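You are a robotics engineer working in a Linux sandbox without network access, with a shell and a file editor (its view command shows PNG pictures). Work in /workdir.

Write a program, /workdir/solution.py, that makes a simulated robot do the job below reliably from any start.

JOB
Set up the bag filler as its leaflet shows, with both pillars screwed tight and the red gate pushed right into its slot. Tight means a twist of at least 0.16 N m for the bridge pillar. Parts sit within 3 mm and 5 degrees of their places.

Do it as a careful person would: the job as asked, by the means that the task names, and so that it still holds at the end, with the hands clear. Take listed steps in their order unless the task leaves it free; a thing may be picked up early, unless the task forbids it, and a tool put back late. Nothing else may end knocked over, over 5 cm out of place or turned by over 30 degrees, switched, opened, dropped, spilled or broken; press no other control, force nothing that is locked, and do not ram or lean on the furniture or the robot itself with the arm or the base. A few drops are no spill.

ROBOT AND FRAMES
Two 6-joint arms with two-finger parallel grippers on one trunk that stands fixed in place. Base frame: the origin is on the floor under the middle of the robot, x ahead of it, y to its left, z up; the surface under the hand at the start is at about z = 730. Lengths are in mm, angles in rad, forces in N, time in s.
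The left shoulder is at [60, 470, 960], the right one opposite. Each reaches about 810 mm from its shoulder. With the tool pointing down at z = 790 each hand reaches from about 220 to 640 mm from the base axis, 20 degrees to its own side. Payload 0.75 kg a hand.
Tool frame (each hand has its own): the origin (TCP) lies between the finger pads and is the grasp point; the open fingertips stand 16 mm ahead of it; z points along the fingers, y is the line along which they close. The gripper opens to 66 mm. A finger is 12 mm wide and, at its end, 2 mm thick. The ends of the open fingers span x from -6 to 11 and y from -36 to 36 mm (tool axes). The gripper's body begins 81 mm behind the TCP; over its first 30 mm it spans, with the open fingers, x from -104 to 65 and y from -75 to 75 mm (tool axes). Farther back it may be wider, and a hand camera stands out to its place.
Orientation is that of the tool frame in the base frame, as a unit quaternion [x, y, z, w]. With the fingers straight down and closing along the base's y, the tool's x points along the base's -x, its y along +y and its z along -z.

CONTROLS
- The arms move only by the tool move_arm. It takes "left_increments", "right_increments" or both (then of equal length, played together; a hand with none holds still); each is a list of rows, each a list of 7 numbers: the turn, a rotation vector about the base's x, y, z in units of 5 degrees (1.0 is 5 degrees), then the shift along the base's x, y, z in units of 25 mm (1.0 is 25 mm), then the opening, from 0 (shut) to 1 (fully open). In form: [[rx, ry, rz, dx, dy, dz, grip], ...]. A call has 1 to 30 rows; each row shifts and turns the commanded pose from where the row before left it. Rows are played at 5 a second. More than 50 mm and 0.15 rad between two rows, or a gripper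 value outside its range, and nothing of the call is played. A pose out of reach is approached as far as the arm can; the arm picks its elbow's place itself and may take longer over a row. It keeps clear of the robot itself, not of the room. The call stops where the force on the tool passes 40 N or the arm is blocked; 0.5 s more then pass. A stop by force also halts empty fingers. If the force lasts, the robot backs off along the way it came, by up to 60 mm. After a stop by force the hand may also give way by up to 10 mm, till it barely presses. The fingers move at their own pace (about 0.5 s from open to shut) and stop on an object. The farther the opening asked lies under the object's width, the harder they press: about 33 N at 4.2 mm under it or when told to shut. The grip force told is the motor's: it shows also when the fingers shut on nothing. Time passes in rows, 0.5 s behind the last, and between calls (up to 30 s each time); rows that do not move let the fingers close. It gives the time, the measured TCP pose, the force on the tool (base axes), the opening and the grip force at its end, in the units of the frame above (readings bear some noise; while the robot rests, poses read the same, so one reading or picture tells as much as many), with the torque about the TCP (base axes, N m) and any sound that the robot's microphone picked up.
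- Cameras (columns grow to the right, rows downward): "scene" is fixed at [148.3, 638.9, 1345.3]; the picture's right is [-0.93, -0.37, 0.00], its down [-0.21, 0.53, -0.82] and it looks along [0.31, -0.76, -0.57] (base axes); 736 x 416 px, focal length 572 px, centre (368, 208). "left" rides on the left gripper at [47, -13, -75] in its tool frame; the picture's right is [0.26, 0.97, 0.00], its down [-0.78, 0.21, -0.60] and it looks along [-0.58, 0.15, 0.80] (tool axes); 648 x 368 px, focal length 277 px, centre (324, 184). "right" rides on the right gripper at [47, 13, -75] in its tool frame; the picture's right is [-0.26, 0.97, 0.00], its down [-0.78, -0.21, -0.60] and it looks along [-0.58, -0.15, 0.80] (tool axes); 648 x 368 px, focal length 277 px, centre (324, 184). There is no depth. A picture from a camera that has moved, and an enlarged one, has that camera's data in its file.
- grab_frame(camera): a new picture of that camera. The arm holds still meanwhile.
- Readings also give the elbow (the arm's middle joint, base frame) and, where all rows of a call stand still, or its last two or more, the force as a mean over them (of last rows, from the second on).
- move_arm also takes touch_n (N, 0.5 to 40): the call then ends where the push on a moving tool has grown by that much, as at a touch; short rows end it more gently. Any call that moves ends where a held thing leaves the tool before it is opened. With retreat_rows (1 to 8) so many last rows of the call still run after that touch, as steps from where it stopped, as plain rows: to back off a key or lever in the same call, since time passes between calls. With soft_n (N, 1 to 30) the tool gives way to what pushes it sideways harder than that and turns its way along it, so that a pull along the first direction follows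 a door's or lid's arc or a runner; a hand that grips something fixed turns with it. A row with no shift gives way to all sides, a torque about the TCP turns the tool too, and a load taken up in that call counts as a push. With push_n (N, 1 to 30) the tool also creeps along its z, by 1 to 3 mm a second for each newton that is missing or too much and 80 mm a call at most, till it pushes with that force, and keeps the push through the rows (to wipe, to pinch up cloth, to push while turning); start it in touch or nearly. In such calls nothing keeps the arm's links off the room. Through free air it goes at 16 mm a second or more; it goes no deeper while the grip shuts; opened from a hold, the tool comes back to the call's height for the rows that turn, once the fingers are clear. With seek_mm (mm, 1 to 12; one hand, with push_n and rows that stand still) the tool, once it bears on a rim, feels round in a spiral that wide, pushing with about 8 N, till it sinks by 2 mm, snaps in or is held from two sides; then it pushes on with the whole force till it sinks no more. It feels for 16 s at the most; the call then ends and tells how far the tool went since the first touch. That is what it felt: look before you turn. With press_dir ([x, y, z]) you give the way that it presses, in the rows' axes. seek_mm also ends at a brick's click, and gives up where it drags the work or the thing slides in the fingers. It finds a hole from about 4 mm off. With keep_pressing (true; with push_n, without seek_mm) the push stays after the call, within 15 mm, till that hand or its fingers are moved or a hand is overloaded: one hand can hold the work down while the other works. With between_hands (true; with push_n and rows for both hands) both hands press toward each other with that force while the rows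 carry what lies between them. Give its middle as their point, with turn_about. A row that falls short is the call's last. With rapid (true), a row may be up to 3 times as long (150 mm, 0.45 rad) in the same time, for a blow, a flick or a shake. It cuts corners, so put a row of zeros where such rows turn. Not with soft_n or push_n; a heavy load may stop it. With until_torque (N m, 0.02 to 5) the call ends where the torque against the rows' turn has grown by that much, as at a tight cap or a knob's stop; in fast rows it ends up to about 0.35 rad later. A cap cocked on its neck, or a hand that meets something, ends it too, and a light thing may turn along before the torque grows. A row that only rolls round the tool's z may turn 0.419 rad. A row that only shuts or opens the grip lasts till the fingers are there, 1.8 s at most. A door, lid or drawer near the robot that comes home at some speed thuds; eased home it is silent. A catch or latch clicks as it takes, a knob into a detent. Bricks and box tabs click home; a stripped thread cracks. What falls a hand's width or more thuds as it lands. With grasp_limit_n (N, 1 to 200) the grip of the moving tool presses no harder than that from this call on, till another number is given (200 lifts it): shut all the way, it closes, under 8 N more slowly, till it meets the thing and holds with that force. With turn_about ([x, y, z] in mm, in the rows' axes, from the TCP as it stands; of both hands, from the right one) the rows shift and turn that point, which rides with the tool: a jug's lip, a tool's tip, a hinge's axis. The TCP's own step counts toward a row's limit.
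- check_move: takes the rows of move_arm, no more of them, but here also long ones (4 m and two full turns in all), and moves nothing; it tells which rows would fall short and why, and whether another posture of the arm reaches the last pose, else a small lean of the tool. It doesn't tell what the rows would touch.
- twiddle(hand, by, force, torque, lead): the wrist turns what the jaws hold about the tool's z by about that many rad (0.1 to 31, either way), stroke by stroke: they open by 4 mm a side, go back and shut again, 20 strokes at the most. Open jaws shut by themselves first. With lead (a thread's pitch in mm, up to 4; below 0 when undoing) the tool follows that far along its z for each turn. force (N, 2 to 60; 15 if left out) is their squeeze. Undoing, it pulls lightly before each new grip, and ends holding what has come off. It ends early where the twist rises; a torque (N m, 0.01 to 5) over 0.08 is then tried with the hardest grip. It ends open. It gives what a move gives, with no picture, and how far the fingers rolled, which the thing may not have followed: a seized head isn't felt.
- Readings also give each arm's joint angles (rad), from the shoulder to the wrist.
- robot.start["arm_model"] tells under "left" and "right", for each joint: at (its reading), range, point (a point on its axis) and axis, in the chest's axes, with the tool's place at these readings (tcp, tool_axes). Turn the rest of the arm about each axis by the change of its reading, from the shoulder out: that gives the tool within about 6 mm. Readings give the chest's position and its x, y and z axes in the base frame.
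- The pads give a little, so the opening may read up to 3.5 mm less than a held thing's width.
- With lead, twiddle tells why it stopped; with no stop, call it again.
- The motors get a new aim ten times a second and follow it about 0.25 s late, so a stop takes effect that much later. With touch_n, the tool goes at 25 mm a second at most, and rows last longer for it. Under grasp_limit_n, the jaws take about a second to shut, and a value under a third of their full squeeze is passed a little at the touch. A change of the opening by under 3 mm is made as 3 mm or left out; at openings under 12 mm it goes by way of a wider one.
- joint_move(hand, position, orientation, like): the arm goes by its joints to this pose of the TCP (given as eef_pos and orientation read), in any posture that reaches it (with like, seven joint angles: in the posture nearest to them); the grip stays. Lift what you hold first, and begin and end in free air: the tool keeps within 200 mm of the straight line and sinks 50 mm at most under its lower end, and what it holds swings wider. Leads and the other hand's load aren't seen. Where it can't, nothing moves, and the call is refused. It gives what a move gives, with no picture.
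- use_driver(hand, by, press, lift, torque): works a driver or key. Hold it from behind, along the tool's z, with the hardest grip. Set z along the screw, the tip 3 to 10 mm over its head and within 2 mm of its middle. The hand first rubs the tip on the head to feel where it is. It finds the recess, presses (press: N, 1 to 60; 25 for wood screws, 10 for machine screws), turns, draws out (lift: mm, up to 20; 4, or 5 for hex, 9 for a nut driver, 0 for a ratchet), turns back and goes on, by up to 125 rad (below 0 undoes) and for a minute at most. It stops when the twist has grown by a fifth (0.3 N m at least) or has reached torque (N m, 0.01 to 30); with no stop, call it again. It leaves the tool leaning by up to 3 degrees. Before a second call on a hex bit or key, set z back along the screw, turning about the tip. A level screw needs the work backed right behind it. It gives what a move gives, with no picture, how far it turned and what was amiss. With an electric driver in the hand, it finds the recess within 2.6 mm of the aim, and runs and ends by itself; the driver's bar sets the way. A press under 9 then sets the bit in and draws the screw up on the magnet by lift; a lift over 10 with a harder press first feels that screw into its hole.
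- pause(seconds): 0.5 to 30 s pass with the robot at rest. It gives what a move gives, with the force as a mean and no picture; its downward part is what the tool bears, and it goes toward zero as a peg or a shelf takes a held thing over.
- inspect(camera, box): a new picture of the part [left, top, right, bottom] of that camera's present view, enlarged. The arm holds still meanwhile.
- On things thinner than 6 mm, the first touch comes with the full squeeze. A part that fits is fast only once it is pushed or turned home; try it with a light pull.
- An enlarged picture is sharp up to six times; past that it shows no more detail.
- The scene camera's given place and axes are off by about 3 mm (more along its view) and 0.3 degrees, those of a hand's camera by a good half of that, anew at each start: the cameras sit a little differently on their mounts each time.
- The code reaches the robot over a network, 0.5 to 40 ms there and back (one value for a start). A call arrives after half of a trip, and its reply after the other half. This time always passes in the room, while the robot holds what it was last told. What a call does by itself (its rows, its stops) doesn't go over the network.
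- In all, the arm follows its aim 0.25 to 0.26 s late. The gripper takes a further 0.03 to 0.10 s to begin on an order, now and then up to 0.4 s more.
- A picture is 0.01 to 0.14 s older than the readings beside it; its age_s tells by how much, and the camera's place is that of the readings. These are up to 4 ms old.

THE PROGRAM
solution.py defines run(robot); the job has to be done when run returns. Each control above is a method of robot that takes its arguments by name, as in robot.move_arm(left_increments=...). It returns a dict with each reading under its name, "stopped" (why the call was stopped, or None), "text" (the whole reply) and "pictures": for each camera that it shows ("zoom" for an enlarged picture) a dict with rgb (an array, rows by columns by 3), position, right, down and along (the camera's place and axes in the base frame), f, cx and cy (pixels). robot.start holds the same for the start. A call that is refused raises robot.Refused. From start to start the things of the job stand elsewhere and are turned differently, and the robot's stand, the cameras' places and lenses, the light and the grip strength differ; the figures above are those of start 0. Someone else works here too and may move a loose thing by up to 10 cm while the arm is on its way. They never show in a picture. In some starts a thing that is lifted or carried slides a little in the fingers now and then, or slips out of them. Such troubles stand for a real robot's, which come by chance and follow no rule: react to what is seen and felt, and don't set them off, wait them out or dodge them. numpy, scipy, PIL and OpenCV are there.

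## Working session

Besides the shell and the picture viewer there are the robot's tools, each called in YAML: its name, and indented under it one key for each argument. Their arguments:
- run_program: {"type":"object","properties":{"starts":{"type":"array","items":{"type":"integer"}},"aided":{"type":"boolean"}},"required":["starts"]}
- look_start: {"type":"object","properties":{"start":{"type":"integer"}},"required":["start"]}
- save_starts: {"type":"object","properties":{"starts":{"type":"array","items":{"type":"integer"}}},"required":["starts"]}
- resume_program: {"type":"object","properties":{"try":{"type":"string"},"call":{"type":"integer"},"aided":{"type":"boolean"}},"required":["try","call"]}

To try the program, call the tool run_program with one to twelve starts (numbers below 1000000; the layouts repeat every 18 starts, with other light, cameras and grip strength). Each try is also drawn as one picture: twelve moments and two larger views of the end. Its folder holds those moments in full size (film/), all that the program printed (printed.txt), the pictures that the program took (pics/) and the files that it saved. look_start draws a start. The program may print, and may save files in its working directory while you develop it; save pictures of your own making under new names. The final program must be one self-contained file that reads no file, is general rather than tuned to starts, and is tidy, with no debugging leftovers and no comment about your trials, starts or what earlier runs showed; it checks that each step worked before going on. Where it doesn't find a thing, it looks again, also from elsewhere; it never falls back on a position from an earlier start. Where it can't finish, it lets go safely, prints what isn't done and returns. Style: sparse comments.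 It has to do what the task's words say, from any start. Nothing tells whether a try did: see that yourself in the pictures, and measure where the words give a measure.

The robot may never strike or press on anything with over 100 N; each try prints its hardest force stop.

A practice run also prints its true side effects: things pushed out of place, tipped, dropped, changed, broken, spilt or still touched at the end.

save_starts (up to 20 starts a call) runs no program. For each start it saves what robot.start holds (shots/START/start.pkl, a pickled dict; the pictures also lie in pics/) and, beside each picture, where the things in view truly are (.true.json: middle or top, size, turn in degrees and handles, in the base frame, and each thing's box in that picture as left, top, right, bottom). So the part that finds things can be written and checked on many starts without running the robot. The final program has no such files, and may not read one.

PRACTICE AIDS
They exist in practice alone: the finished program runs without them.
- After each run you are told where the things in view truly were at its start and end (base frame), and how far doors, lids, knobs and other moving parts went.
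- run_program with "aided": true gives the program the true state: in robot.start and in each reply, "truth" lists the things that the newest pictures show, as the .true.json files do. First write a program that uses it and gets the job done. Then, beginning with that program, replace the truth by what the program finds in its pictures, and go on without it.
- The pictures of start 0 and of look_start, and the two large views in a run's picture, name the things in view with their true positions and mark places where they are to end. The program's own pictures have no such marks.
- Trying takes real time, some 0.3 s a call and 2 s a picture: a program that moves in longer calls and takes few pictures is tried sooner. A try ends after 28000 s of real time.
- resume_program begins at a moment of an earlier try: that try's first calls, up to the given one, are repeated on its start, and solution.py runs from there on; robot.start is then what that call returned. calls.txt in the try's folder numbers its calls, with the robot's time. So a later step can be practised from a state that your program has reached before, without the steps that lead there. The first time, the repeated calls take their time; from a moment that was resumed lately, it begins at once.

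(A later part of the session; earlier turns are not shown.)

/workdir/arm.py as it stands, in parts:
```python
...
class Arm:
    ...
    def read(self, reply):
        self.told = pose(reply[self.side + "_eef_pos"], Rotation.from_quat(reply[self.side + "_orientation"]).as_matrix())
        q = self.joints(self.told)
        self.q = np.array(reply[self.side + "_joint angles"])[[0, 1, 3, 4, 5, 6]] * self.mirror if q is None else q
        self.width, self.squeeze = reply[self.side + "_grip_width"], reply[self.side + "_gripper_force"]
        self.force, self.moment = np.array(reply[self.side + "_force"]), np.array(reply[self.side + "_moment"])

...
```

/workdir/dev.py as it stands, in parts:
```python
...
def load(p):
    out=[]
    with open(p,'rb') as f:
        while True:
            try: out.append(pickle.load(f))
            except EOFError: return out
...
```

```bash
cd /workdir; cat > k3.py <<'E'
import sys,re,glob
from dev import *
for run in sorted(glob.glob('runs/%s*'%sys.argv[1])):
    L=load(run+'/log.pkl'); print('==',run)
    for line in open(run+'/mon.txt'):
        m=re.match(r'\s*(\d+)\s+TIGHTEN (\S+) \[(.*)',line)
        if not m or float(m[2])<.15: continue
        n=int(m[1]); k=len(m[3].split(']')[0].split()); out=[]; y0=None
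        a=n-2
        while L[a][1].get('grasp_limit_n')!=200: a-=1
        for i in range(a,n+1):
            r=L[i][2]; side=[s for s in('left','right') if s+'_increments' in L[i][1]][0]
            R=Ro.from_quat(r[side+'_orientation']); tw=-np.array(r[side+'_moment'])@R.as_matrix()[:,2]
            hp=np.array(r[side+'_eef_pos'])
            ps=[t for t in r.get('truth',[]) if 'pillar' in t['name'] and np.hypot(*(np.array(t['centre'][:2])-hp[:2]))<50]
            b=[t for t in r.get('truth',[]) if t['name']=='filler base']
            hy=np.degrees(np.arctan2(R.as_matrix()[1,1],R.as_matrix()[0,1]))
            if y0 is None: y0=(ps[0]['yaw'] if ps else 0,hy,b[0]['yaw'] if b else 0)
            out.append('%.2f:%d/%s/%s'%(tw,(y0[1]-hy+180)%360-180,'%d'%((y0[0]-ps[0]['yaw']+180)%360-180) if ps else '?','%d'%(y0[2]-b[0]['yaw']) if b else '?'))
        print(n,side,' '.join(out))
E
python3 k3.py 044 | cut -c1-520; python3 - <<'E'
import sys; sys.path.insert(0,'/workdir')
from dev import *
L=load('/workdir/runs/044_start9/log.pkl'); print([t for t in L[380][2]['truth'] if 'pillar' in t['name']])
E
```

```text
== runs/044_start1
220 right -0.01:0/0/0 0.02:0/0/0 0.07:3/3/0 0.01:5/6/0 0.03:8/8/0 -0.02:10/11/0 0.03:13/14/0 -0.01:16/16/0 0.07:18/19/0 -0.00:21/21/0 0.06:23/24/0 -0.01:26/26/0 -0.00:28/29/0 0.01:31/31/0 0.07:33/34/0 0.10:35/36/0 0.12:36/37/0 0.21:37/38/0 0.18:38/38/0 0.12:39/39/0 0.24:41/42/0 0.01:41/41/0 -0.02:41/41/0
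236 right 0.02:0/0/0 0.10:0/0/0 0.22:1/0/0 0.27:2/0/0 -0.00:2/0/0 -0.01:2/0/0
494 left 0.03:0/0/0 0.13:0/0/0 0.17:2/2/0 0.19:2/2/0 0.22:3/2/0 0.27:4/3/0 0.25:5/3/0 0.13:6/3/0 0.18:9/3/0 0.15:9/3/0 0.12:11/4/0 0.09:13/4/0 0.15:15/4/0 0.07:17/4/0 0.05:19/4/0 0.16:21/4/0 0.20:22/4/0 0.18:23/4/0 0.17:24/5/0 0.21:25/6/0 0.17:26/6/0 0.19:27/7/0 0.22:27/7/0 0.29:28/8/0 0.20:29/9/0 0.14:30/10/0 0.28:32/12/0 0.21:33/13/0 0.22:34/13/0 0.29:34/13/0 0.36:35/13/0 0.05:35/13/0 -0.03:35/13/0
== runs/044_start2
177 right 0.01:0/0/0 0.16:0/0/0 0.17:0/0/0 0.20:1/0/0 0.15:2/0/0 0.16:3/0/0 0.08:4/0/0 0.13:6/0/0 0.20:7/0/0 0.23:7/0/0 0.24:8/1/0 0.26:9/1/0 0.28:10/2/0 0.26:11/3/0 0.25:12/3/0 0.24:12/4/0 0.31:13/4/0 0.26:14/5/0 -0.01:14/5/0 0.01:14/5/0
386 right 0.03:0/0/0 0.04:0/0/0 0.14:2/0/0 0.07:3/0/0 0.09:5/0/0 0.18:8/0/0 0.14:9/1/0 0.14:10/1/0 0.27:10/1/0 0.16:11/2/0 0.21:11/2/0 0.19:13/3/0 0.19:13/4/0 0.18:14/5/0 0.21:15/5/0 0.17:16/6/0 0.25:17/6/0 0.25:17/7/0 0.24:18/8/0 0.27:19/8/0 0.22:20/9/0 0.28:21/10/0 0.32:21/10/0 0.05:21/10/0 -0.01:21/10/0
== runs/044_start4
206 right -0.01:0/0/0 0.14:0/0/0 0.14:0/0/0 0.13:1/0/0 0.10:2/0/0 0.02:5/0/0 0.11:7/0/0 0.22:10/1/0 0.18:10/1/0 0.24:11/1/0 0.17:12/2/0 0.25:13/3/0 0.21:14/4/0 0.23:14/4/0 0.26:15/4/0 0.27:16/5/0 0.25:17/5/0 0.27:18/6/0 0.24:19/7/0 0.26:20/7/0 0.25:20/8/0 0.25:21/8/0 0.21:22/9/0 0.28:23/10/0 0.33:23/10/0 0.03:23/10/0 0.02:23/10/0
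423 left 0.02:0/0/0 0.08:0/0/0 0.15:2/2/0 0.19:2/3/0 0.22:3/3/0 0.20:4/4/0 0.18:5/4/0 0.21:6/4/0 0.16:7/4/0 0.12:8/4/0 0.15:10/4/0 0.14:11/4/0 0.12:12/4/0 0.03:15/4/0 0.11:18/4/0 0.23:20/4/0 0.16:20/5/0 0.18:21/5/0 0.23:22/6/0 0.16:23/7/0 0.21:24/7/0 0.26:24/7/0 0.23:25/8/0 0.25:26/9/0 0.31:26/9/0 0.21:28/10/0 0.22:29/11/0 0.24:29/11/0 0.24:30/12/0 0.21:31/13/0 0.22:32/14/0 0.22:33/15/0 0.23:34/16/0 0.22:35/16/0 0.31:35/16/0 0.27:36/16/0 -0.04:36/16/0 0.01:36/16/0
== runs/044_start5
224 right -0.01:0/0/0 0.11:0/0/0 0.29:0/0/0 0.29:0/1/0 0.01:0/1/0 0.04:0/1/0
466 left 0.01:0/0/0 0.06:0/0/0 0.10:2/0/0 0.16:4/0/0 0.21:4/0/0 0.21:6/1/0 0.23:6/1/0 0.19:7/2/0 0.21:8/2/0 0.23:9/3/0 0.17:9/4/0 0.17:11/5/0 0.17:11/5/0 0.23:12/6/0 0.19:13/6/0 0.20:14/7/0 0.27:14/7/0 0.29:15/8/0 0.05:15/8/0 -0.02:15/8/0
== runs/044_start6
225 right -0.03:0/0/0 -0.00:0/0/0 0.02:3/3/0 -0.00:5/5/0 0.03:8/8/0 0.04:10/10/0 -0.00:13/13/0 0.04:15/16/0 0.04:18/18/0 0.01:21/21/0 0.01:23/23/0 0.04:26/26/0 0.03:28/29/0 0.08:31/31/0 0.12:33/33/0 0.16:35/35/0 0.14:37/37/0 0.16:39/39/0 0.18:40/40/0 0.18:40/40/0 0.19:41/41/0 0.03:41/41/0 0.00:41/41/0
242 right -0.01:0/0/0 0.10:0/0/0 0.21:1/0/0 0.22:3/1/0 0.27:3/1/0 0.31:4/1/0 0.03:4/1/0 -0.01:4/1/0
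509 right 0.01:0/0/0 0.12:0/0/0 0.15:2/2/0 0.19:2/2/0 0.11:3/3/0 0.24:5/5/0 0.25:6/6/0 0.21:7/6/0 0.23:7/6/0 0.24:8/6/0 0.18:9/6/0 0.25:11/6/0 0.21:11/6/0 0.23:12/6/0 0.16:13/6/0 0.19:14/6/0 0.26:15/6/0 0.20:16/6/0 0.12:17/6/0 0.11:19/6/0 0.05:22/6/0 0.12:25/6/0 0.13:27/6/0 0.20:28/7/0 0.24:28/7/0 0.28:29/7/0 0.32:30/8/0 0.10:30/8/0 -0.02:30/8/0
== runs/044_start7
140 right 0.00:0/0/0 0.19:0/0/0 0.23:0/0/0 0.26:0/1/0 0.24:1/2/0 0.29:2/3/0 0.28:3/3/0 0.02:3/3/0 -0.02:2/3/0
303 right 0.03:0/0/0 0.10:0/0/0 0.26:1/1/0 0.25:2/1/0 0.26:3/1/0 0.18:4/1/0 0.24:5/1/0 0.14:6/1/0 0.24:7/1/0 0.26:8/1/0 0.21:8/1/0 0.10:10/1/0 0.23:12/1/0 0.19:12/1/0 0.25:13/1/0 0.25:14/1/0 0.28:14/2/0 0.00:14/2/0 0.00:14/2/0
== runs/044_start8
== runs/044_start9
178 right -0.01:0/0/0 0.23:0/0/0 0.27:0/0/0 0.25:0/0/0 0.27:1/2/0 0.29:2/2/0 0.04:2/2/0 -0.03:2/2/0
383 right 0.04:0/0/0 0.04:0/0/0 0.22:1/1/0 0.21:2/2/0 0.25:3/3/0 0.28:4/4/0 0.26:5/4/0 0.21:6/5/0 0.27:6/6/0 0.28:7/7/0 0.33:8/7/0 0.02:8/7/0 -0.02:8/7/0
[{'name': 'bridge pillar', 'centre': [460.0, -31.0, 805.0], 'size': [24.0, 24.0, 99.0], 'yaw': -106.0, 'tilt': 0, 'foot_top_z': [755.0, 854.0]}, {'name': 'bridge pillar', 'centre': [461.0, -167.0, 805.0], 'size': [24.0, 24.0, 99.0], 'yaw': -164.0, 'tilt': 0, 'foot_top_z': [755.0, 854.0]}]
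```

```bash
cd /workdir; cat > k4.py <<'E'
import sys,re,glob
from dev import *
for run in sorted(sum((glob.glob('runs/%s*'%a) for a in sys.argv[1:]),[])):
    L=load(run+'/log.pkl'); txt=open(run+'/mon.txt').read()
    starts=[int(x) for x in re.findall(r'(\d+)\s+STROKES',txt)]
    tight=[(int(a),float(b)) for a,b in re.findall(r'(\d+)\s+TIGHTEN (\S+)',txt)]
    for k,a in enumerate(starts):
        nxt=starts[k+1] if k+1<len(starts) else 1e9
        ts=[t for t in tight if a<t[0]<nxt]
        if not ts: continue
        e=ts[-1][0]; sgn=-1 if k==0 else 1; tot=0; y=None; hy0=None; seq=[]
        for i in range(a-3,e+1):
            r=L[i][2]; tr=r.get('truth',[]) if isinstance(r,dict) else []
            ps=sorted([t for t in tr if 'pillar' in t['name'] and t['foot_top_z'][0]>750],key=lambda t:t['centre'][1]*-sgn)
            if not ps or L[i][0]=='inspect': continue
            if k==1 and len(ps)==1 and ps[0]['centre'][1]<y_first+60: continue
            p=ps[0]
            if y is None: y=y0=p['yaw']; z0=p['foot_top_z'][0]
            if k==0: y_first=p['centre'][1]
            d=(y-p['yaw']+5)%360-5; tot+=d; y=p['yaw']
            if abs(d)>25: seq.append(int(d))
        print(run[5:],k,'y0',y0,'z0',z0,'end',y,'total',tot,seq,ts)
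E
python3 k4.py 044 042 | cut -c1-260
```

```text
042_start0 0 y0 -140.0 z0 760.0 end -130.0 total 1430.0 [170, 168, 171, 161, 171, 157, 171, 169, 43] [(261, 0.1), (278, 0.28)]
042_start0 1 y0 -102.0 z0 760.0 end -94.0 total 1432.0 [90, 90, 92, 91, 89, 90, 89, 90, 89, 90, 88, 89, 89, 90, 90] [(470, 0.05), (503, 0.34)]
042_start2 0 y0 -125.0 z0 760.0 end -116.0 total 1431.0 [170, 166, 170, 170, 160, 170, 161, 171, 44] [(146, 0.09), (170, 0.29)]
042_start2 1 y0 -101.0 z0 760.0 end -101.0 total 1440.0 [90, 90, 90, 89, 89, 89, 90, 89, 90, 89, 89, 89, 89, 89, 90, 29] [(358, 0.02), (397, 0.3)]
042_start6 0 y0 -132.0 z0 760.0 end -147.0 total 1455.0 [171, 170, 169, 169, 170, 162, 169, 160, 107] [(205, 0.29)]
042_start6 1 y0 -96.0 z0 760.0 end -93.0 total 1437.0 [70, 70, 69, 67, 70, 69, 68, 69, 71, 63, 60, 61, 69, 71, 68, 69, 71, 67, 69, 71] [(435, 0.06), (455, 0.29)]
042_start7 0 y0 -125.0 z0 760.0 end -131.0 total 1446.0 [170, 165, 171, 167, 169, 170, 161, 169, 101] [(143, 0.32)]
042_start7 1 y0 -127.0 z0 760.0 end -134.0 total 1447.0 [169, 170, 162, 171, 169, 169, 170, 169, 95] [(289, 0.3)]
044_start1 0 y0 -132.0 z0 760.0 end -136.0 total 1444.0 [170, 170, 168, 171, 170, 163, 171, 170] [(188, 0.09), (220, 0.19), (236, 0.26)]
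044_start1 1 y0 -102.0 z0 760.0 end -117.0 total 1455.0 [70, 70, 69, 70, 70, 69, 70, 70, 69, 70, 69, 69, 70, 69, 62, 67, 74, 67, 59, 60, 59] [(494, 0.33)]
044_start2 0 y0 -125.0 z0 760.0 end -117.0 total 1432.0 [170, 160, 171, 168, 169, 170, 169, 170, 34] [(148, 0.06), (177, 0.28)]
044_start2 1 y0 -100.0 z0 760.0 end -93.0 total 1433.0 [90, 90, 89, 89, 89, 90, 89, 89, 89, 90, 89, 89, 89, 90, 90, 71] [(386, 0.29)]
044_start4 0 y0 -161.0 z0 760.0 end -158.0 total 1437.0 [90, 91, 91, 90, 90, 90, 90, 90, 90, 89, 90, 90, 90, 90, 90, 70] [(206, 0.31)]
044_start4 1 y0 -115.0 z0 760.0 end -114.0 total 1439.0 [78, 79, 79, 79, 80, 79, 79, 80, 79, 80, 80, 79, 79, 79, 79, 79, 80, 66] [(423, 0.29)]
044_start5 0 y0 -139.0 z0 760.0 end -130.0 total 1431.0 [168, 171, 170, 166, 170, 169, 168, 170, 33] [(204, 0.09), (224, 0.31)]
044_start5 1 y0 -102.0 z0 760.0 end -97.0 total 1435.0 [71, 70, 69, 70, 71, 70, 70, 70, 69, 70, 70, 66, 70, 69, 63, 67, 70, 70, 68, 59] [(434, 0.09), (466, 0.28)]
044_start6 0 y0 -137.0 z0 760.0 end -139.0 total 1442.0 [169, 170, 167, 170, 170, 161, 172, 174] [(191, 0.09), (225, 0.18), (242, 0.29)]
044_start6 1 y0 -91.0 z0 760.0 end -84.0 total 1433.0 [63, 66, 70, 71, 69, 70, 71, 66, 70, 71, 63, 61, 61, 69, 76, 63, 70, 70, 67, 59, 29] [(466, 0.01), (509, 0.3)]
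044_start7 0 y0 -125.0 z0 760.0 end -129.0 total 1444.0 [170, 164, 169, 168, 169, 170, 168, 170, 90] [(140, 0.3)]
044_start7 1 y0 -134.0 z0 760.0 end -141.0 total 1447.0 [168, 171, 168, 165, 170, 165, 171, 169, 97] [(303, 0.28)]
044_start9 0 y0 -172.0 z0 760.0 end -164.0 total 1432.0 [169, 169, 170, 163, 170, 168, 169, 170, 80] [(178, 0.29)]
044_start9 1 y0 -101.0 z0 760.0 end -106.0 total 1445.0 [90, 90, 90, 89, 90, 89, 90, 90, 90, 89, 90, 90, 90, 89, 89, 87] [(383, 0.31)]
```

```bash
cd /workdir; awk '$1>=520 && $1<=830' runs/044_start4/mon.txt | grep -E 'PICK|NOSE|!!|lower|PUSHED|confirm|TRUTH|grip' | sed 's/  */ /g' | cut -c1-170
```

```text
 520 grip 64 63.70 0.20 shift [ 0.59 -0.97 -1.69 -0.49 -0.25 -0.08]
 522 confirm bridge [ 0.25 -0.04 0.42 0.06 -0.02 0.01] bridge 0.94/200 bridge 0.94/200 bridge 0.94/200
 523 TRUTH bridge [506, 0] y0 t0 z821 | base [511, 0] y0 t0 z739
 523 PICK gate 1 left t24 w24 az0>0 to [497. 2. 842.] cost 4.4
 527 grip 42 41.80 0.10 shift [ 0.07 -0.06 0.16 0.03 -0.03 -0.14]
 532 grip 0 23.00 24.20 shift [ 0.8 0.25 -0.67 0.06 0.01 -0.26]
 535 grip 66.00 65.50 0.00 shift [-1.19 0.39 1.5 0.06 -0.12 0.13]
 537 NOSE [-45.8 228.5 -56.8 -0.2 0.2 0.1] true [-45.1 228.6 -56. 0. 1. ]
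 543 NOSE [-21.5 5.1 28.7 0.7 8.9 7.8] true [-20.8 4.8 27.4 9. 8. ]
 546 NOSE [-9.2 4.6 10.9 0.7 9.2 7.7] true [-7.8 4.8 11.4 9. 8. ]
 552 lower 6 to 1.20 reached 0.76 off [0.84 0.14 0.31 0.19 0.3 0.09] F [-7.8 11.7 -1.7]
 574 NOSE [ 1.9 0.9 2.3 0.7 -1.2 -0.9] true [6.7 1. 1.4 1. 0. ]
 574 !! enter_slot Trouble the gate does not go into its slot
 575 TRUTH cup [511, 0] y-30 t0 z755 | bridge [506, 1] y0 t3 z821 | gate [458, 1] y0 t1 z844 | hopper [541, -190] y0 t0 z747 | cover [380, -180] y193 t0 z739 | pillar [51
 580 NOSE [-12.4 0.4 37.6 0.6 -1.2 -0.7] true [-7.3 1. 36.4 1. 0. ]
 580 !! travel Trouble a pose is out of the left arm's reach
 581 TRUTH cup [511, 0] y-30 t0 z755 | bridge [506, 1] y0 t0 z821 | gate [444, 1] y0 t1 z878 | hopper [541, -190] y0 t0 z747 | cover [380, -180] y193 t0 z739 | pillar [51
 585 NOSE [-15.4 4. 72.2 0.4 -1. -0.5] true [-10.3 5. 70.4 1. 0. ]
 585 !! travel Trouble a pose is out of the left arm's reach
 586 TRUTH cup [511, 0] y-30 t0 z755 | bridge [506, 1] y0 t0 z821 | gate [441, 4] y0 t1 z914 | hopper [541, -190] y0 t0 z747 | cover [380, -180] y193 t0 z739 | pillar [51
 590 NOSE [-17.5 11.4 115.3 -0.5 -1.5 -0.7] true [-17.5 12. 112.7 2. 0. ]
 595 NOSE [-59.2 86.7 -68.1 0.2 -0.7 -0.1] true [-57.1 87. -69. 0. 0. ]
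 599 lower 3 to 8 reached 5.06 off [ 0.6 -0.23 -0. -0.06 -0. 0.18] F [ 0.7 -1.3 3.8]
 601 NOSE [-59.7 88.6 -98.4 -0.1 0.7 0.3] true [-57.3 88.6 -99.6 1. 1. ]
 605 lower 4 to -6 reached 1.10 off [ 0.88 -0.24 0.09 -0.32 0.17 -0.23] F [-5. 7.4 10.4]
 607 NOSE [ -57.1 86.7 -102.8 -0.4 -0.9 -0.1] true [ -56.3 87. -103.6 1. 0. ]
 609 grip 42 42.10 0.00 shift [ 0.75 0. 0.06 0.01 -0.11 -0.09]
 611 PICK gate 1 left t24 w24 az0>0 to [497. 2. 842.] cost 5.1
 614 grip 42 42.10 0.10 shift [ 0.52 0.91 0.36 0.09 -0.38 -0.13]
 620 grip 0 23.00 23.80 shift [ 0.01 -1.36 -0.31 -0.27 -0.08 -0.05]
 623 NOSE [-57.9 86.3 -68. -0.1 -0.4 0.8] true [-56.1 86.6 -69. 0. 1. ]
 628 NOSE [-20.4 5.6 28.7 0.8 8.7 7.7] true [-19.8 5.8 27.4 9. 8. ]
 631 NOSE [-9.7 4.5 12.5 0.6 9.4 7.7] true [-9.1 4.8 11.8 10. 8. ]
 641 lower 8 to 1.20 reached 0.67 off [ 0.68 -1.13 -0.21 -0.43 -0.25 0.06] F [-6. 9.2 2.5]
 662 NOSE [-1.9 0.4 3. 0.7 -0.9 -1.3] true [ 3.7 1.4 2.4 1. -1. ]
 662 !! enter_slot Trouble the gate does not go into its slot
 663 TRUTH cup [512, 0] y-30 t0 z755 | bridge [506, 1] y0 t4 z820 | gate [455, 2] y-1 t1 z844 | hopper [541, -190] y0 t0 z747 | cover [380, -180] y193 t0 z739 | pillar [5
 668 NOSE [-12.4 1.7 38.7 0.6 -1.4 -1.1] true [-7.5 1.4 36.7 2. -1. ]
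 668 !! travel Trouble a pose is out of the left arm's reach
 669 TRUTH cup [512, 0] y-30 t0 z755 | bridge [506, 1] y0 t0 z821 | gate [444, 2] y-1 t2 z879 | hopper [541, -190] y0 t0 z747 | cover [380, -180] y193 t0 z739 | pillar [5
 673 NOSE [-14.3 2.6 73.4 0.5 -1. -1.3] true [-9.3 3.4 72.4 1. -1. ]
 673 !! travel Trouble a pose is out of the left arm's reach
 674 TRUTH cup [512, 0] y-30 t0 z755 | bridge [506, 1] y0 t0 z821 | gate [442, 4] y-1 t1 z914 | hopper [541, -190] y0 t0 z747 | cover [380, -180] y193 t0 z739 | pillar [5
 678 NOSE [-15.9 12.5 109.4 0.4 -1.5 -1. ] true [-15.3 13.4 107.4 1. -1. ]
 683 NOSE [-61.9 88.2 -67. 0.2 0.3 -0.4] true [-61.1 89. -67. 0. 0. ]
 687 lower 3 to 8 reached 5.79 off [-0.44 0.73 0.08 0.12 0.14 0.07] F [0. 0.4 3.4]
 689 NOSE [-68.7 89. -97.9 0. 1.1 0. ] true [-62.1 89. -98. 0. 0. ]
 693 lower 4 to -6 reached 2.25 off [-0.61 -1.14 -0.32 -0.41 -0.6 -0.05] F [-1.7 1.7 9.4]
 695 NOSE [ -63.1 86.8 -101.2 -0.5 -0.4 -0.1] true [ -57.5 87. -103.3 2. 0. ]
 697 grip 42 42.10 0.00 shift [ 0.59 -0.86 -0.06 -0.43 -0.11 -0.19]
 699 PICK gate 1 left t24 w24 az0>0 to [497. 2. 842.] cost 5.1
 702 grip 42 42.10 0.10 shift [ 0.21 0.54 0.64 0.09 -0.21 -0.07]
 708 grip 0 23.00 23.40 shift [ 0.22 -0.41 -0.87 -0.02 0.02 -0.02]
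 711 NOSE [-58.6 86.9 -68.9 -0.2 0.4 0.4] true [-57.1 87.6 -69. 0. 1. ]
 716 NOSE [-20.4 4.8 28.2 0.7 8.5 7.6] true [-19.5 4.9 28. 8. 8. ]
 719 NOSE [-9.8 3.3 14.4 0.6 8.2 7.5] true [-7.5 2.9 13. 8. 8. ]
 728 lower 9 to 1.20 reached 0.96 off [ 1.49 -2.42 -0.57 -0.45 -0.57 -0.11] F [-1.9 3.1 4.7]
 751 NOSE [ 8.8 -0.1 0.7 0.4 -1.1 -1.3] true [8.7 1. 0.4 1. 0. ]
 770 !! push_gate Trouble a pose is out of the left arm's reach
 771 TRUTH cup [512, 0] y-30 t0 z755 | bridge [507, 1] y0 t0 z821 | gate [493, 0] y0 t1 z842 | hopper [541, -190] y0 t0 z747 | cover [380, -180] y193 t0 z739 | pillar [51
 774 grip 42 42.10 0.00 shift [ 0.19 -0.54 6.03 -0.15 -0.18 -0.03]
 775 PICK hopper 1 right t30 w3 az36>72 to [515. 3. 847.] cost 2.5
 780 grip 20 20.20 0.20 shift [ 0.84 0.86 0.05 0.14 -0.1 -0.03]
 787 grip 0 4.70 23.90 shift [ 0.12 -0.11 -0.27 -0.17 -0.14 0.7 ]
 798 lower 3 to 20 reached 17.02 off [-0.43 -0.2 0.16 -0.12 0.27 0.11] F [3.5 3.2 3.5]
 809 lower 10 to -6 reached -0.15 off [ 0.99 1.73 -0. 0.29 -0.1 -0.06] F [1.5 0.8 8.4]
 812 grip 20 19.80 0.00 shift [ 0.56 -0.28 0.01 -0.18 -0.05 -0.09]
 814 confirm hopper [ 0.36 0.23 0.05 -0.03 0.09 0. ] hopper 0.99/136 hopper 0.99/136 hopper 0.99/136
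 815 TRUTH hopper [512, 1] y32 t0 z847 | base [512, 0] y0 t0 z739
 815 PICK cover 1 right t36 w23 az-48>47 to [515. 3. 910.] cost 5.9
 820 grip 44 43.90 0.10 shift [ 0.09 0.01 -0.17 0.03 0. 0.03]
 822 !! watch Trouble the cover is no longer where it was
 823 TRUTH cup [512, 0] y-30 t0 z755 | bridge [507, 1] y0 t0 z821 | gate [492, 1] y0 t0 z842 | hopper [512, 1] y32 t0 z847 | cover [375, -121] y201 t0 z739 | pillar [511,
```

```bash
cd /workdir; awk '$1>=590 && $1<=860' runs/044_start1/mon.txt | grep -E 'PICK|NOSE|!!|lower|PUSHED|confirm' | sed 's/  */ /g' | cut -c1-170; cat tr.sh; grep -h 'PICK gate' runs/044*/mon.txt | cut -c1-100
```

```text
 594 NOSE [-48.2 225.3 -53.6 -0.5 -1. 1.1] true [-47.3 225.8 -54.6 1. 1. ]
 598 NOSE [-118.4 87. -69.2 0.4 -0.2 0.9] true [-117.9 87.6 -70.6 1. 1. ]
 603 lower 2 to 8 reached 5.53 off [-0.11 0.65 0.02 -0.1 0.04 0.12] F [ 1.2 -1.2 2.9]
 605 NOSE [-117. 87.3 -99.1 -0.1 -0.1 1.1] true [-115.6 87.6 -99. 0. 1. ]
 609 lower 4 to -6 reached 0.14 off [ 0.28 0.27 0.08 -0.25 0.14 -0.02] F [-2.5 4.8 12.6]
 611 NOSE [-117.1 86.4 -103.2 -0.3 -0.2 1. ] true [-116.6 86.6 -103. 0. 1. ]
 615 PICK gate 1 right t12 w24 az0>-1 to [501. -49. 842.] cost 2.3
 630 NOSE [-114.3 81.9 -70. -0.5 -0.1 0.2] true [-113.6 83.6 -68. 0. 1. ]
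 634 NOSE [-20.5 -4.4 27.7 -0.5 8.4 -7.7] true [-19.3 -3. 28. 8. -6. ]
 637 NOSE [-10.9 -3.8 13.9 -0.7 9. -7.7] true [-9.6 -2.8 13.4 9. -6. ]
 647 lower 9 to 1.20 reached 2.27 off [ 1.06 2.05 0.19 -0.1 0.19 0.07] F [-3.2 -2.6 4.8]
 665 NOSE [ 4. 0.6 2.4 -0.3 -1.6 2. ] true [ 6.7 -0.3 1.4 1. 1. ]
 665 !! enter_slot Trouble the gate does not go into its slot
 671 NOSE [-14.6 0.9 37.9 -0.3 -0.5 2.2] true [-11.1 0.4 38. 0. 1. ]
 675 NOSE [-19. -3.9 29.5 -0.3 8.5 -7.5] true [-16.9 -4.7 28.4 9. -9. ]
 678 NOSE [-10.3 -5.1 11.1 -0.7 9.2 -7.8] true [-7.9 -4.5 10.4 9. -9. ]
 684 lower 6 to 1.20 reached 1.12 off [0.18 1.1 0.37 0.27 0.3 0.12] F [-2.9 -1.6 0.8]
 707 NOSE [ 6.8 1.4 6.9 -0.4 -4.4 1.1] true [ 8.2 -0.5 -2.9 3. -1. ]
 711 !! push_gate Trouble a pose is out of the right arm's reach
 717 NOSE [-19.6 -3.1 42. 0.4 -0.6 -0.7] true [-14.5 -4.6 37.7 2. -2. ]
 717 !! travel Trouble a pose is out of the right arm's reach
 722 NOSE [-26.2 -10.3 75. -0.1 -1.8 -0.7] true [-23.4 -10.7 71.7 2. -2. ]
 727 NOSE [-119.5 86.6 -68.4 0.2 -0.7 1.1] true [-114.9 87. -69.6 1. 0. ]
 730 lower 2 to 8 reached 5.30 off [-0.67 -0.25 0.03 -0.29 0.07 -0.15] F [ -7.7 -12.6 2.3]
 732 NOSE [-121.2 84.8 -98.8 -0.4 -0.2 1. ] true [-116.6 84.9 -99. 0. 0. ]
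 736 lower 4 to -6 reached 1.45 off [ 0.54 1.89 -0.15 0.16 -0.32 -0.44] F [ -7.6 -13.5 8.3]
 738 NOSE [-120.1 86.9 -102.4 0.1 -0.6 0.7] true [-115.9 86.3 -103.6 1. -1. ]
 742 PICK gate 1 right t18 w24 az-1>-1 to [504. -50. 842.] cost 2.0
 754 NOSE [-122.7 91.4 -78.2 0.7 10.6 -0.3] true [-117.4 91.4 -77.2 10. -1. ]
 758 NOSE [-20.1 -6.4 24.3 -1.3 8.7 -7.4] true [-16.8 -6.1 24.4 9. -8. ]
 761 NOSE [-7.4 -5. 15.8 -0.4 8.3 -7.5] true [-5.5 -4. 16. 8. -8. ]
 770 lower 8 to 1.20 reached -0.27 off [ 0.45 -0.01 0.21 0.01 0.12 -0.31] F [-4.5 -6. 0.8]
 789 NOSE [ 3.8 -1.7 1.7 -0.2 -0.6 -0.6] true [ 7.7 -0.9 2.4 1. 0. ]
 789 !! enter_slot Trouble the gate does not go into its slot
 795 NOSE [-12.1 -0.7 35.9 -0.1 -1.1 -0.8] true [-8.3 -0.2 35.4 1. 0. ]
 799 NOSE [-18. -3.8 29. -0.5 8.5 -7.5] true [-14.7 -2.5 30.4 9. -7. ]
 802 NOSE [-8.8 -4.4 11.7 -0.9 8.6 -7.6] true [-4.7 -3.3 13.4 9. -7. ]
 807 lower 5 to 1.20 reached 0.01 off [-0.91 1.08 0.25 -0.02 0.22 -0.08] F [1.3 3.5 1.1]
 830 NOSE [ 7.5 -0.6 1.5 -0.3 -0.4 1.6] true [ 8.7 -0.2 1.4 1. 1. ]
 853 NOSE [40.5 -0.1 -2.4 -0.3 1.7 -1.4] true [40.7 0.7 -0.6 1. 0. ]
 853 PUSHED 23 depth 40.53
 857 confirm gate [-0.71 0.46 0.26 0.11 -0.3 -0.17] gate 0.89/68 gate 0.74/56 gate 0.90/70
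 858 PICK hopper 1 right t24 w3 az24>58 to [519. -49. 847.] cost 1.2
#!/bin/bash
# tr.sh run n0 from to side : trace using the last look before 'from'
n=$(grep -E " look [0-9]+ ${5:0:1} " runs/$1*/mon.txt | awk -v a=$3 '$1<=a {n=$3} END {print n}')
python3 g4.py $1 $2 $n $3 $4 $5 | sed 's/  */ /g;s/\[ /[/g' | cut -d'b' -f1
 579    PICK gate 2 left t0 w24 az0>0 to [344.  40. 739.] cost 0.9
 615    PICK gate 1 right t12 w24 az0>-1 to [501. -49. 842.] cost 2.3
 742    PICK gate 1 right t18 w24 az-1>-1 to [504. -50. 842.] cost 2.0
 475    PICK gate 2 left t0 w24 az0>0 to [324.   4. 739.] cost 1.0
 513    PICK gate 1 right t0 w24 az0>0 to [ 444. -102.  842.] cost 0.8
 523    PICK gate 1 left t24 w24 az0>0 to [497.   2. 842.] cost 4.4
 611    PICK gate 1 left t24 w24 az0>0 to [497.   2. 842.] cost 5.1
 699    PICK gate 1 left t24 w24 az0>0 to [497.   2. 842.] cost 5.1
 548    PICK gate 2 left t0 w24 az0>0 to [339.  41. 739.] cost 1.0
 583    PICK gate 1 right t12 w24 az0>0 to [494. -46. 842.] cost 2.7
 591    PICK gate 2 left t0 w24 az0>0 to [323.  -8. 739.] cost 1.0
 628    PICK gate 1 right t6 w24 az0>0 to [479. -96. 842.] cost 1.1
 379    PICK gate 1 right t30 w24 az0>1 to [ 447. -152.  842.] cost 4.0
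 462    PICK gate 2 left t0 w24 az0>0 to [323.  -7. 739.] cost 1.0
 502    PICK gate 1 right t0 w24 az0>0 to [441. -94. 842.] cost 1.1
```

```bash
cd /workdir; cat g4.py; ./tr.sh 044_start4 0 546 574 left; ./tr.sh 044_start1 0 640 665 right
```

```text
"""per-call true nose and hand PAD offset: g4.py run n0 look from to side"""
import sys,re; from lk import *; from job import *
run=sys.argv[1]; L=load(folder(run)+'/log.pkl'); n0,look_n,a,b=map(int,sys.argv[2:6]); side=sys.argv[6]
p,d,W=look(run,look_n); br=[t for t in W if t.name=='bridge'][0].T
told=lambda r: pose(r[side+'_eef_pos'],Rotation.from_quat(r[side+'_orientation']).as_matrix())
call=[int(l.split()[0]) for l in open(folder(run)+'/mon.txt') if re.search(r'look %d '%look_n,l)][-1]
E=d['cam']@inv(d['mount'])@inv(told([x[2] for x in L[:call-n0+1] if side+"_eef_pos" in x[2]][-1]))
for i in range(a,b+1):
    n,k,r=L[i-n0]
    if n!='move_arm' or side+'_increments' not in k: continue
    G=inv(br)@E@told(r)@d['hold']; H=apply(G,(-33.4,0,16))-MOUTH+[69.8,0,-16]; rows=np.array(k[side+'_increments']).sum(0)
    g=[t for t in r['truth'] if 'gate' in t['name']][0]; B=[t for t in r['truth'] if t['name']=='filler base'][0]
    sg=1 if H[2]>g['centre'][2]-854 else -1
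    T=pose(g['centre'],rot(EZ*np.radians(g['yaw']+90))@rot(EY*np.radians(g['tilt']*sg)))@pose((.5,0,-12))
    N=apply(inv(flat(*B['centre'][:2],821,np.radians(B['yaw']+90)))@T,NOSE)-MOUTH
    print(i,'true',N.round(1),'t',g['tilt']*sg,'y',int(g['yaw']-B['yaw']),'| pad',H.round(1),'rpy',np.degrees(rotvec(G[:3,:3])).round(1),'d',(rows[3:6]*25).round(1),'base',B['centre'][:2])
547 true [-7.8 3.8 10.4] t 9 y 8 | pad [-5.1 -5.2 20.5] rpy [0.6 9.1 7.7] d [0.5 -0.2 -2. ] 
548 true [-7.8 3.8 8.4] t 9 y 8 | pad [-4.4 -6. 18.7] rpy [0.5 9.1 7.7] d [0.6 0. -2. ] 
549 true [-5.8 1.8 8.4] t 9 y 8 | pad [-2.8 -7.5 18.9] rpy [0. 8.9 7.6] d [0.5 0.4 -2. ] 
550 true [-5.8 3.8 4.4] t 9 y 8 | pad [-3.2 -5.3 15. ] rpy [0.7 9.1 7.6] d [-0.6 1.6 -2. ] 
551 true [-5.8 3.8 3.4] t 9 y 8 | pad [-2.7 -5.8 13.3] rpy [0.4 8.9 7.9] d [0.7 -0.5 -1.9] 
552 true [-4.8 4.8 1.4] t 9 y 8 | pad [-2.2 -4.7 11.3] rpy [0.7 8.9 7.7] d [0.3 0.3 -2. ] 
553 true [-4.8 4.8 0.4] t 9 y 8 | pad [-2.1 -4.9 10.5] rpy [0.7 9.1 7.7] d [0.9 -1. -1.6] 
554 true [-3.8 3.8 -0.6] t 9 y 8 | pad [-0.8 -5.8 9.8] rpy [0.5 9. 7.8] d [1.4 -0. -1.9] 
555 true [-2.8 1.8 -0.6] t 9 y 8 | pad [0.6 -7.3 10. ] rpy [0.1 9.3 7.7] d [1.6 0.4 -1.5] 
556 true [-1.5 1.9 -0. ] t 8 y 8 | pad [0.6 -7. 9.2] rpy [0.3 9.4 7.6] d [1.6 1.1 -1.9] 
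557 true [-1.2 1.9 -0.4] t 7 y 8 | pad [0.8 -7.1 6.9] rpy [0.3 9.9 7.4] d [1.6 1. -1.4] 
558 true [-1.2 1.9 -1.4] t 7 y 8 | pad [1.1 -7. 6.8] rpy [0.3 10. 7.4] d [1.6 1.1 -0.1] 
559 true [-0.2 1.9 -0.4] t 7 y 8 | pad [1.8 -6.7 6.9] rpy [0.4 10.4 7.1] d [1.5 1. -0.1] 
560 true [0.9 1.3 -0.4] t 7 y 7 | pad [2.5 -6.6 7.1] rpy [0.7 10.5 7. ] d [1.5 0.9 -0.2] 
561 true [2.2 2.3 -0.8] t 6 y 7 | pad [3.7 -6. 6.4] rpy [0.9 10.7 6.7] d [0.9 0.5 -0.5] 
562 true [2.2 1.3 0.2] t 6 y 7 | pad [4.2 -6.8 6.4] rpy [0.9 10.8 7.2] d [-1.3 -2.9 0. ] 
563 true [2.4 2. 0.8] t 5 y 8 | pad [4.5 -7.6 6.1] rpy [0.9 10.9 7.6] d [0.4 -1.5 -0. ] 
564 true [4.4 -0. -0.2] t 5 y 8 | pad [6.3 -9. 5.2] rpy [0.8 10.9 7.4] d [0.4 -1.8 0. ] 
565 true [5.4 -0. -0.2] t 5 y 8 | pad [6.7 -9.5 5.3] rpy [1. 11. 7.7] d [-1.4 -2.8 0.4] 
566 true [5.4 -0. -0.2] t 5 y 8 | pad [6.9 -9.7 5.2] rpy [1. 11. 7.7] d [0.3 -0. 0.2] 
567 true [6.7 0.6 0.9] t -6 y 7 | pad [6.1 -8. -7.4] rpy [1.6 11.6 6.8] d [-1.3 4.8 -19.7] 
568 true [7. 0.7 0.6] t -7 y 4 | pad [6.1 -4.7 -8.8] rpy [1.8 11.9 3.9] d [2.5 -0. 27.6] 
569 true [6.6 1. 2.6] t -4 y 3 | pad [6.3 -1.9 -2.9] rpy [1.8 12.1 2.1] d [0.7 2.7 7.8] 
570 true [7.3 0.7 3.3] t -2 y 1 | pad [6.7 -0.1 0.8] rpy [1.1 12.1 0.7] d [1.4 2.7 3.7] 
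571 true [7.1 1. 2.6] t -1 y 0 | pad [6.8 1.6 1.3] rpy [1.3 12.5 -0.6] d [1.5 2.6 1.1] 
572 true [7.1 1. 2.6] t -1 y 0 | pad [6.7 1.6 1.2] rpy [1.1 12.5 -0.7] d [-6.8 -4.4 -12.8] 
640 true [-7.4 -1.3 9.2] t 11 y -7 | pad [-3.3 6.8 22.8] rpy [-0.2 8.5 -7.6] d [0.3 -0.3 -2. ] 
641 true [-6.3 -3.2 7.2] t 11 y -7 | pad [-2.6 5.8 20.9] rpy [-0.5 8.7 -7.7] d [-0.8 -1.2 -1.9] 
642 true [-6.3 -3.2 5.2] t 11 y -7 | pad [-2.8 5. 18.6] rpy [-0.6 8.8 -7.8] d [-1.3 0.4 -1.8] 
643 true [-8.7 -3.2 1.6] t 12 y -7 | pad [-4.5 4.9 16.1] rpy [-0.7 9.4 -7.8] d [0. -0.1 -1.9] 
644 true [-8.7 -3.2 -0.4] t 12 y -7 | pad [-4.4 4.9 14.5] rpy [-0.9 9.4 -7.7] d [1.2 -0.1 -2.1] 
645 true [-8.7 -3.2 -1.4] t 12 y -7 | pad [-3.3 5.3 13.4] rpy [-1. 9.4 -7.7] d [1.4 -0. -2.1] 
646 true [-7.4 -2.3 -0.8] t 11 y -7 | pad [-2.7 5.8 13. ] rpy [-0.9 9.1 -7.7] d [1.1 -0.2 -2.1] 
647 true [-5.4 -2.2 -0.8] t 11 y -7 | pad [-1.5 6.5 12.9] rpy [-0.6 8.8 -7.6] d [0.8 -0.4 -2.1] 
648 true [-4.4 -1.2 -0.8] t 11 y -7 | pad [-0.2 7.5 12.8] rpy [-0.3 9.2 -7.8] d [1.8 1.3 0.7] 
649 true [-3.5 -0.3 -1. ] t 8 y -7 | pad [-0.2 8.1 9.4] rpy [-0.7 9.8 -7.6] d [1.6 -1.5 -3.1] 
650 true [-3.1 0.3 -0.4] t 7 y -6 | pad [0.3 7.5 8.4] rpy [-0.4 10.4 -6.8] d [1.6 -1.9 -1. ] 
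651 true [0.9 -2.7 0.6] t 7 y -6 | pad [4.7 4.9 10.2] rpy [-0.5 10.6 -6.9] d [2.9 -0.1 3.6] 
652 true [1.9 -3.3 0.6] t 7 y -7 | pad [5.7 4.8 10.4] rpy [-0.3 10.6 -7.2] d [1.6 -0.2 -1.6] 
653 true [2.1 -2.9 0.2] t 6 y -8 | pad [6.1 6.5 8.4] rpy [-0.5 10.9 -7.7] d [-0.5 2.4 -0.8] 
654 true [2.3 -1.9 -0.2] t 5 y -8 | pad [6. 7.4 7.4] rpy [-0.5 10.9 -7.8] d [0.5 1.6 -0.6] 
655 true [2.2 -2.6 -0.2] t 5 y -9 | pad [5.9 8.1 6.8] rpy [-1. 11.1 -8. ] d [-0.1 1.1 -0.1] 
656 true [3.2 -0.5 -0.2] t 5 y -9 | pad [6.5 9.5 6.8] rpy [-1. 11.2 -8.1] d [-0.2 2.2 0.1] 
657 true [3.3 0.1 -0.2] t 5 y -8 | pad [6.8 9.8 6.9] rpy [-1. 11.2 -7.8] d [0.4 -0. -0.1] 
658 true [6.2 0.3 -1.3] t 2 y -6 | pad [8.5 7.6 0.3] rpy [-0.8 11.7 -5.9] d [-0.2 -2.9 -7.1] 
659 true [6.1 -0.5 -2.9] t 3 y -4 | pad [8.8 4. -0.1] rpy [-0.5 12.1 -3.9] d [2.3 -0.7 19.6] 
660 true [5.1 -0.8 -0.9] t 3 y -3 | pad [8.7 2.7 1.3] rpy [-0.7 12.1 -2.7] d [0.8 -2.5 3.4] 
661 true [6.4 -0.6 0.7] t 2 y -1 | pad [9. 0.6 3.3] rpy [-0.3 12.1 -1.1] d [0.5 -1.9 2.1] 
662 true [6.5 -0.9 0.7] t 2 y 0 | pad [9.4 -1.1 3.5] rpy [-0.2 12.2 0.4] d [1.4 -2.6 0.5] 
663 true [6.7 -0.3 1.4] t 1 y 1 | pad [9. -1.4 3.7] rpy [-0.1 12.3 0.7] d [-5.4 2.4 -12.6] 
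```

```bash
cd /workdir; awk '$1>=574 && $1<=590' runs/044_start4/mon.txt | grep -E 'look' | sed 's/  */ /g' | cut -c1-330; ls runs/044_start4/s*.jpg | head -30 | tr '\n' ' '
```

```text
 574 look 94 l [429.8 2.7 867.1] surp [-0.02 0.04 -0.08 0.04 0.01 -0. ] base [ 4.2 -0.01 0. ] cam 0.57/496 SIDE1 gate 0.37/43 gate 0.84/98 gate 0.84/98 gate 0.21/23 gate 0.11/35 cam 0.94/96 base 0.63/114 hold [ 0.19 0.73 -0.09 -0.15 -13.45 -0.21]
 580 look 95 l [416.2 2.1 901.6] surp [-0. -0.07 -0.13 -0.01 0.05 -0.03] base [0.18 0.09 0.01] cam 0.77/555 SIDE1 gate 0.68/113 gate 0.68/113 gate 0.69/114 gate 0.45/78 gate 0.23/50 cam 0.81/209 base 0.64/81 hold [ 0.5 0.72 -1. -0.05 -13.07 -0.24]
 585 look 96 l [413.1 5.6 936.2] surp [ 0.09 0. -0.01 -0. -0.02 0.03] base [-0.36 -0.03 0.02] cam 0.79/491 SIDE1 gate 0.57/96 gate 0.58/97 gate 0.58/104 gate 0.58/104 gate 0.09/24 cam 0.75/245 base 0.72/99 hold [ 0.66 0.47 -1.32 -0.02 -13.09 -0.23]
 590 look 97 l [406.9 13.9 978.9] surp [ 0.03 0.13 -0.04 0.02 0.04 0.05] base [-3.72 -0.08 -0.19] cam 0.85/409 SIDE1 gate 0.76/132 gate 0.76/131 gate 0.76/132 gate 0.74/129 gate 0.20/43 cam 0.63/257 base 0.53/113 base 0.71/168 hold [ 0.5 0.39 -0.97 0.03 -13.21 -0.25]
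runs/044_start4/s091.jpg runs/044_start4/s092.jpg runs/044_start4/s093.jpg runs/044_start4/s094.jpg runs/044_start4/s095.jpg runs/044_start4/s096.jpg runs/044_start4/s097.jpg runs/044_start4/s098.jpg runs/044_start4/s099.jpg runs/044_start4/s100.jpg runs/044_start4/s105.jpg runs/044_start4/s106.jpg runs/044_start4/s107.jpg runs/044_start4/s108.jpg runs/044_start4/s109.jpg runs/044_start4/s110.jpg runs/044_start4/s111.jpg runs/044_start4/s112.jpg runs/044_start4/s113.jpg runs/044_start4/s114.jpg runs/044_start4/s119.jpg runs/044_start4/s120.jpg runs/044_start4/s121.jpg runs/044_start4/s122.jpg 
```

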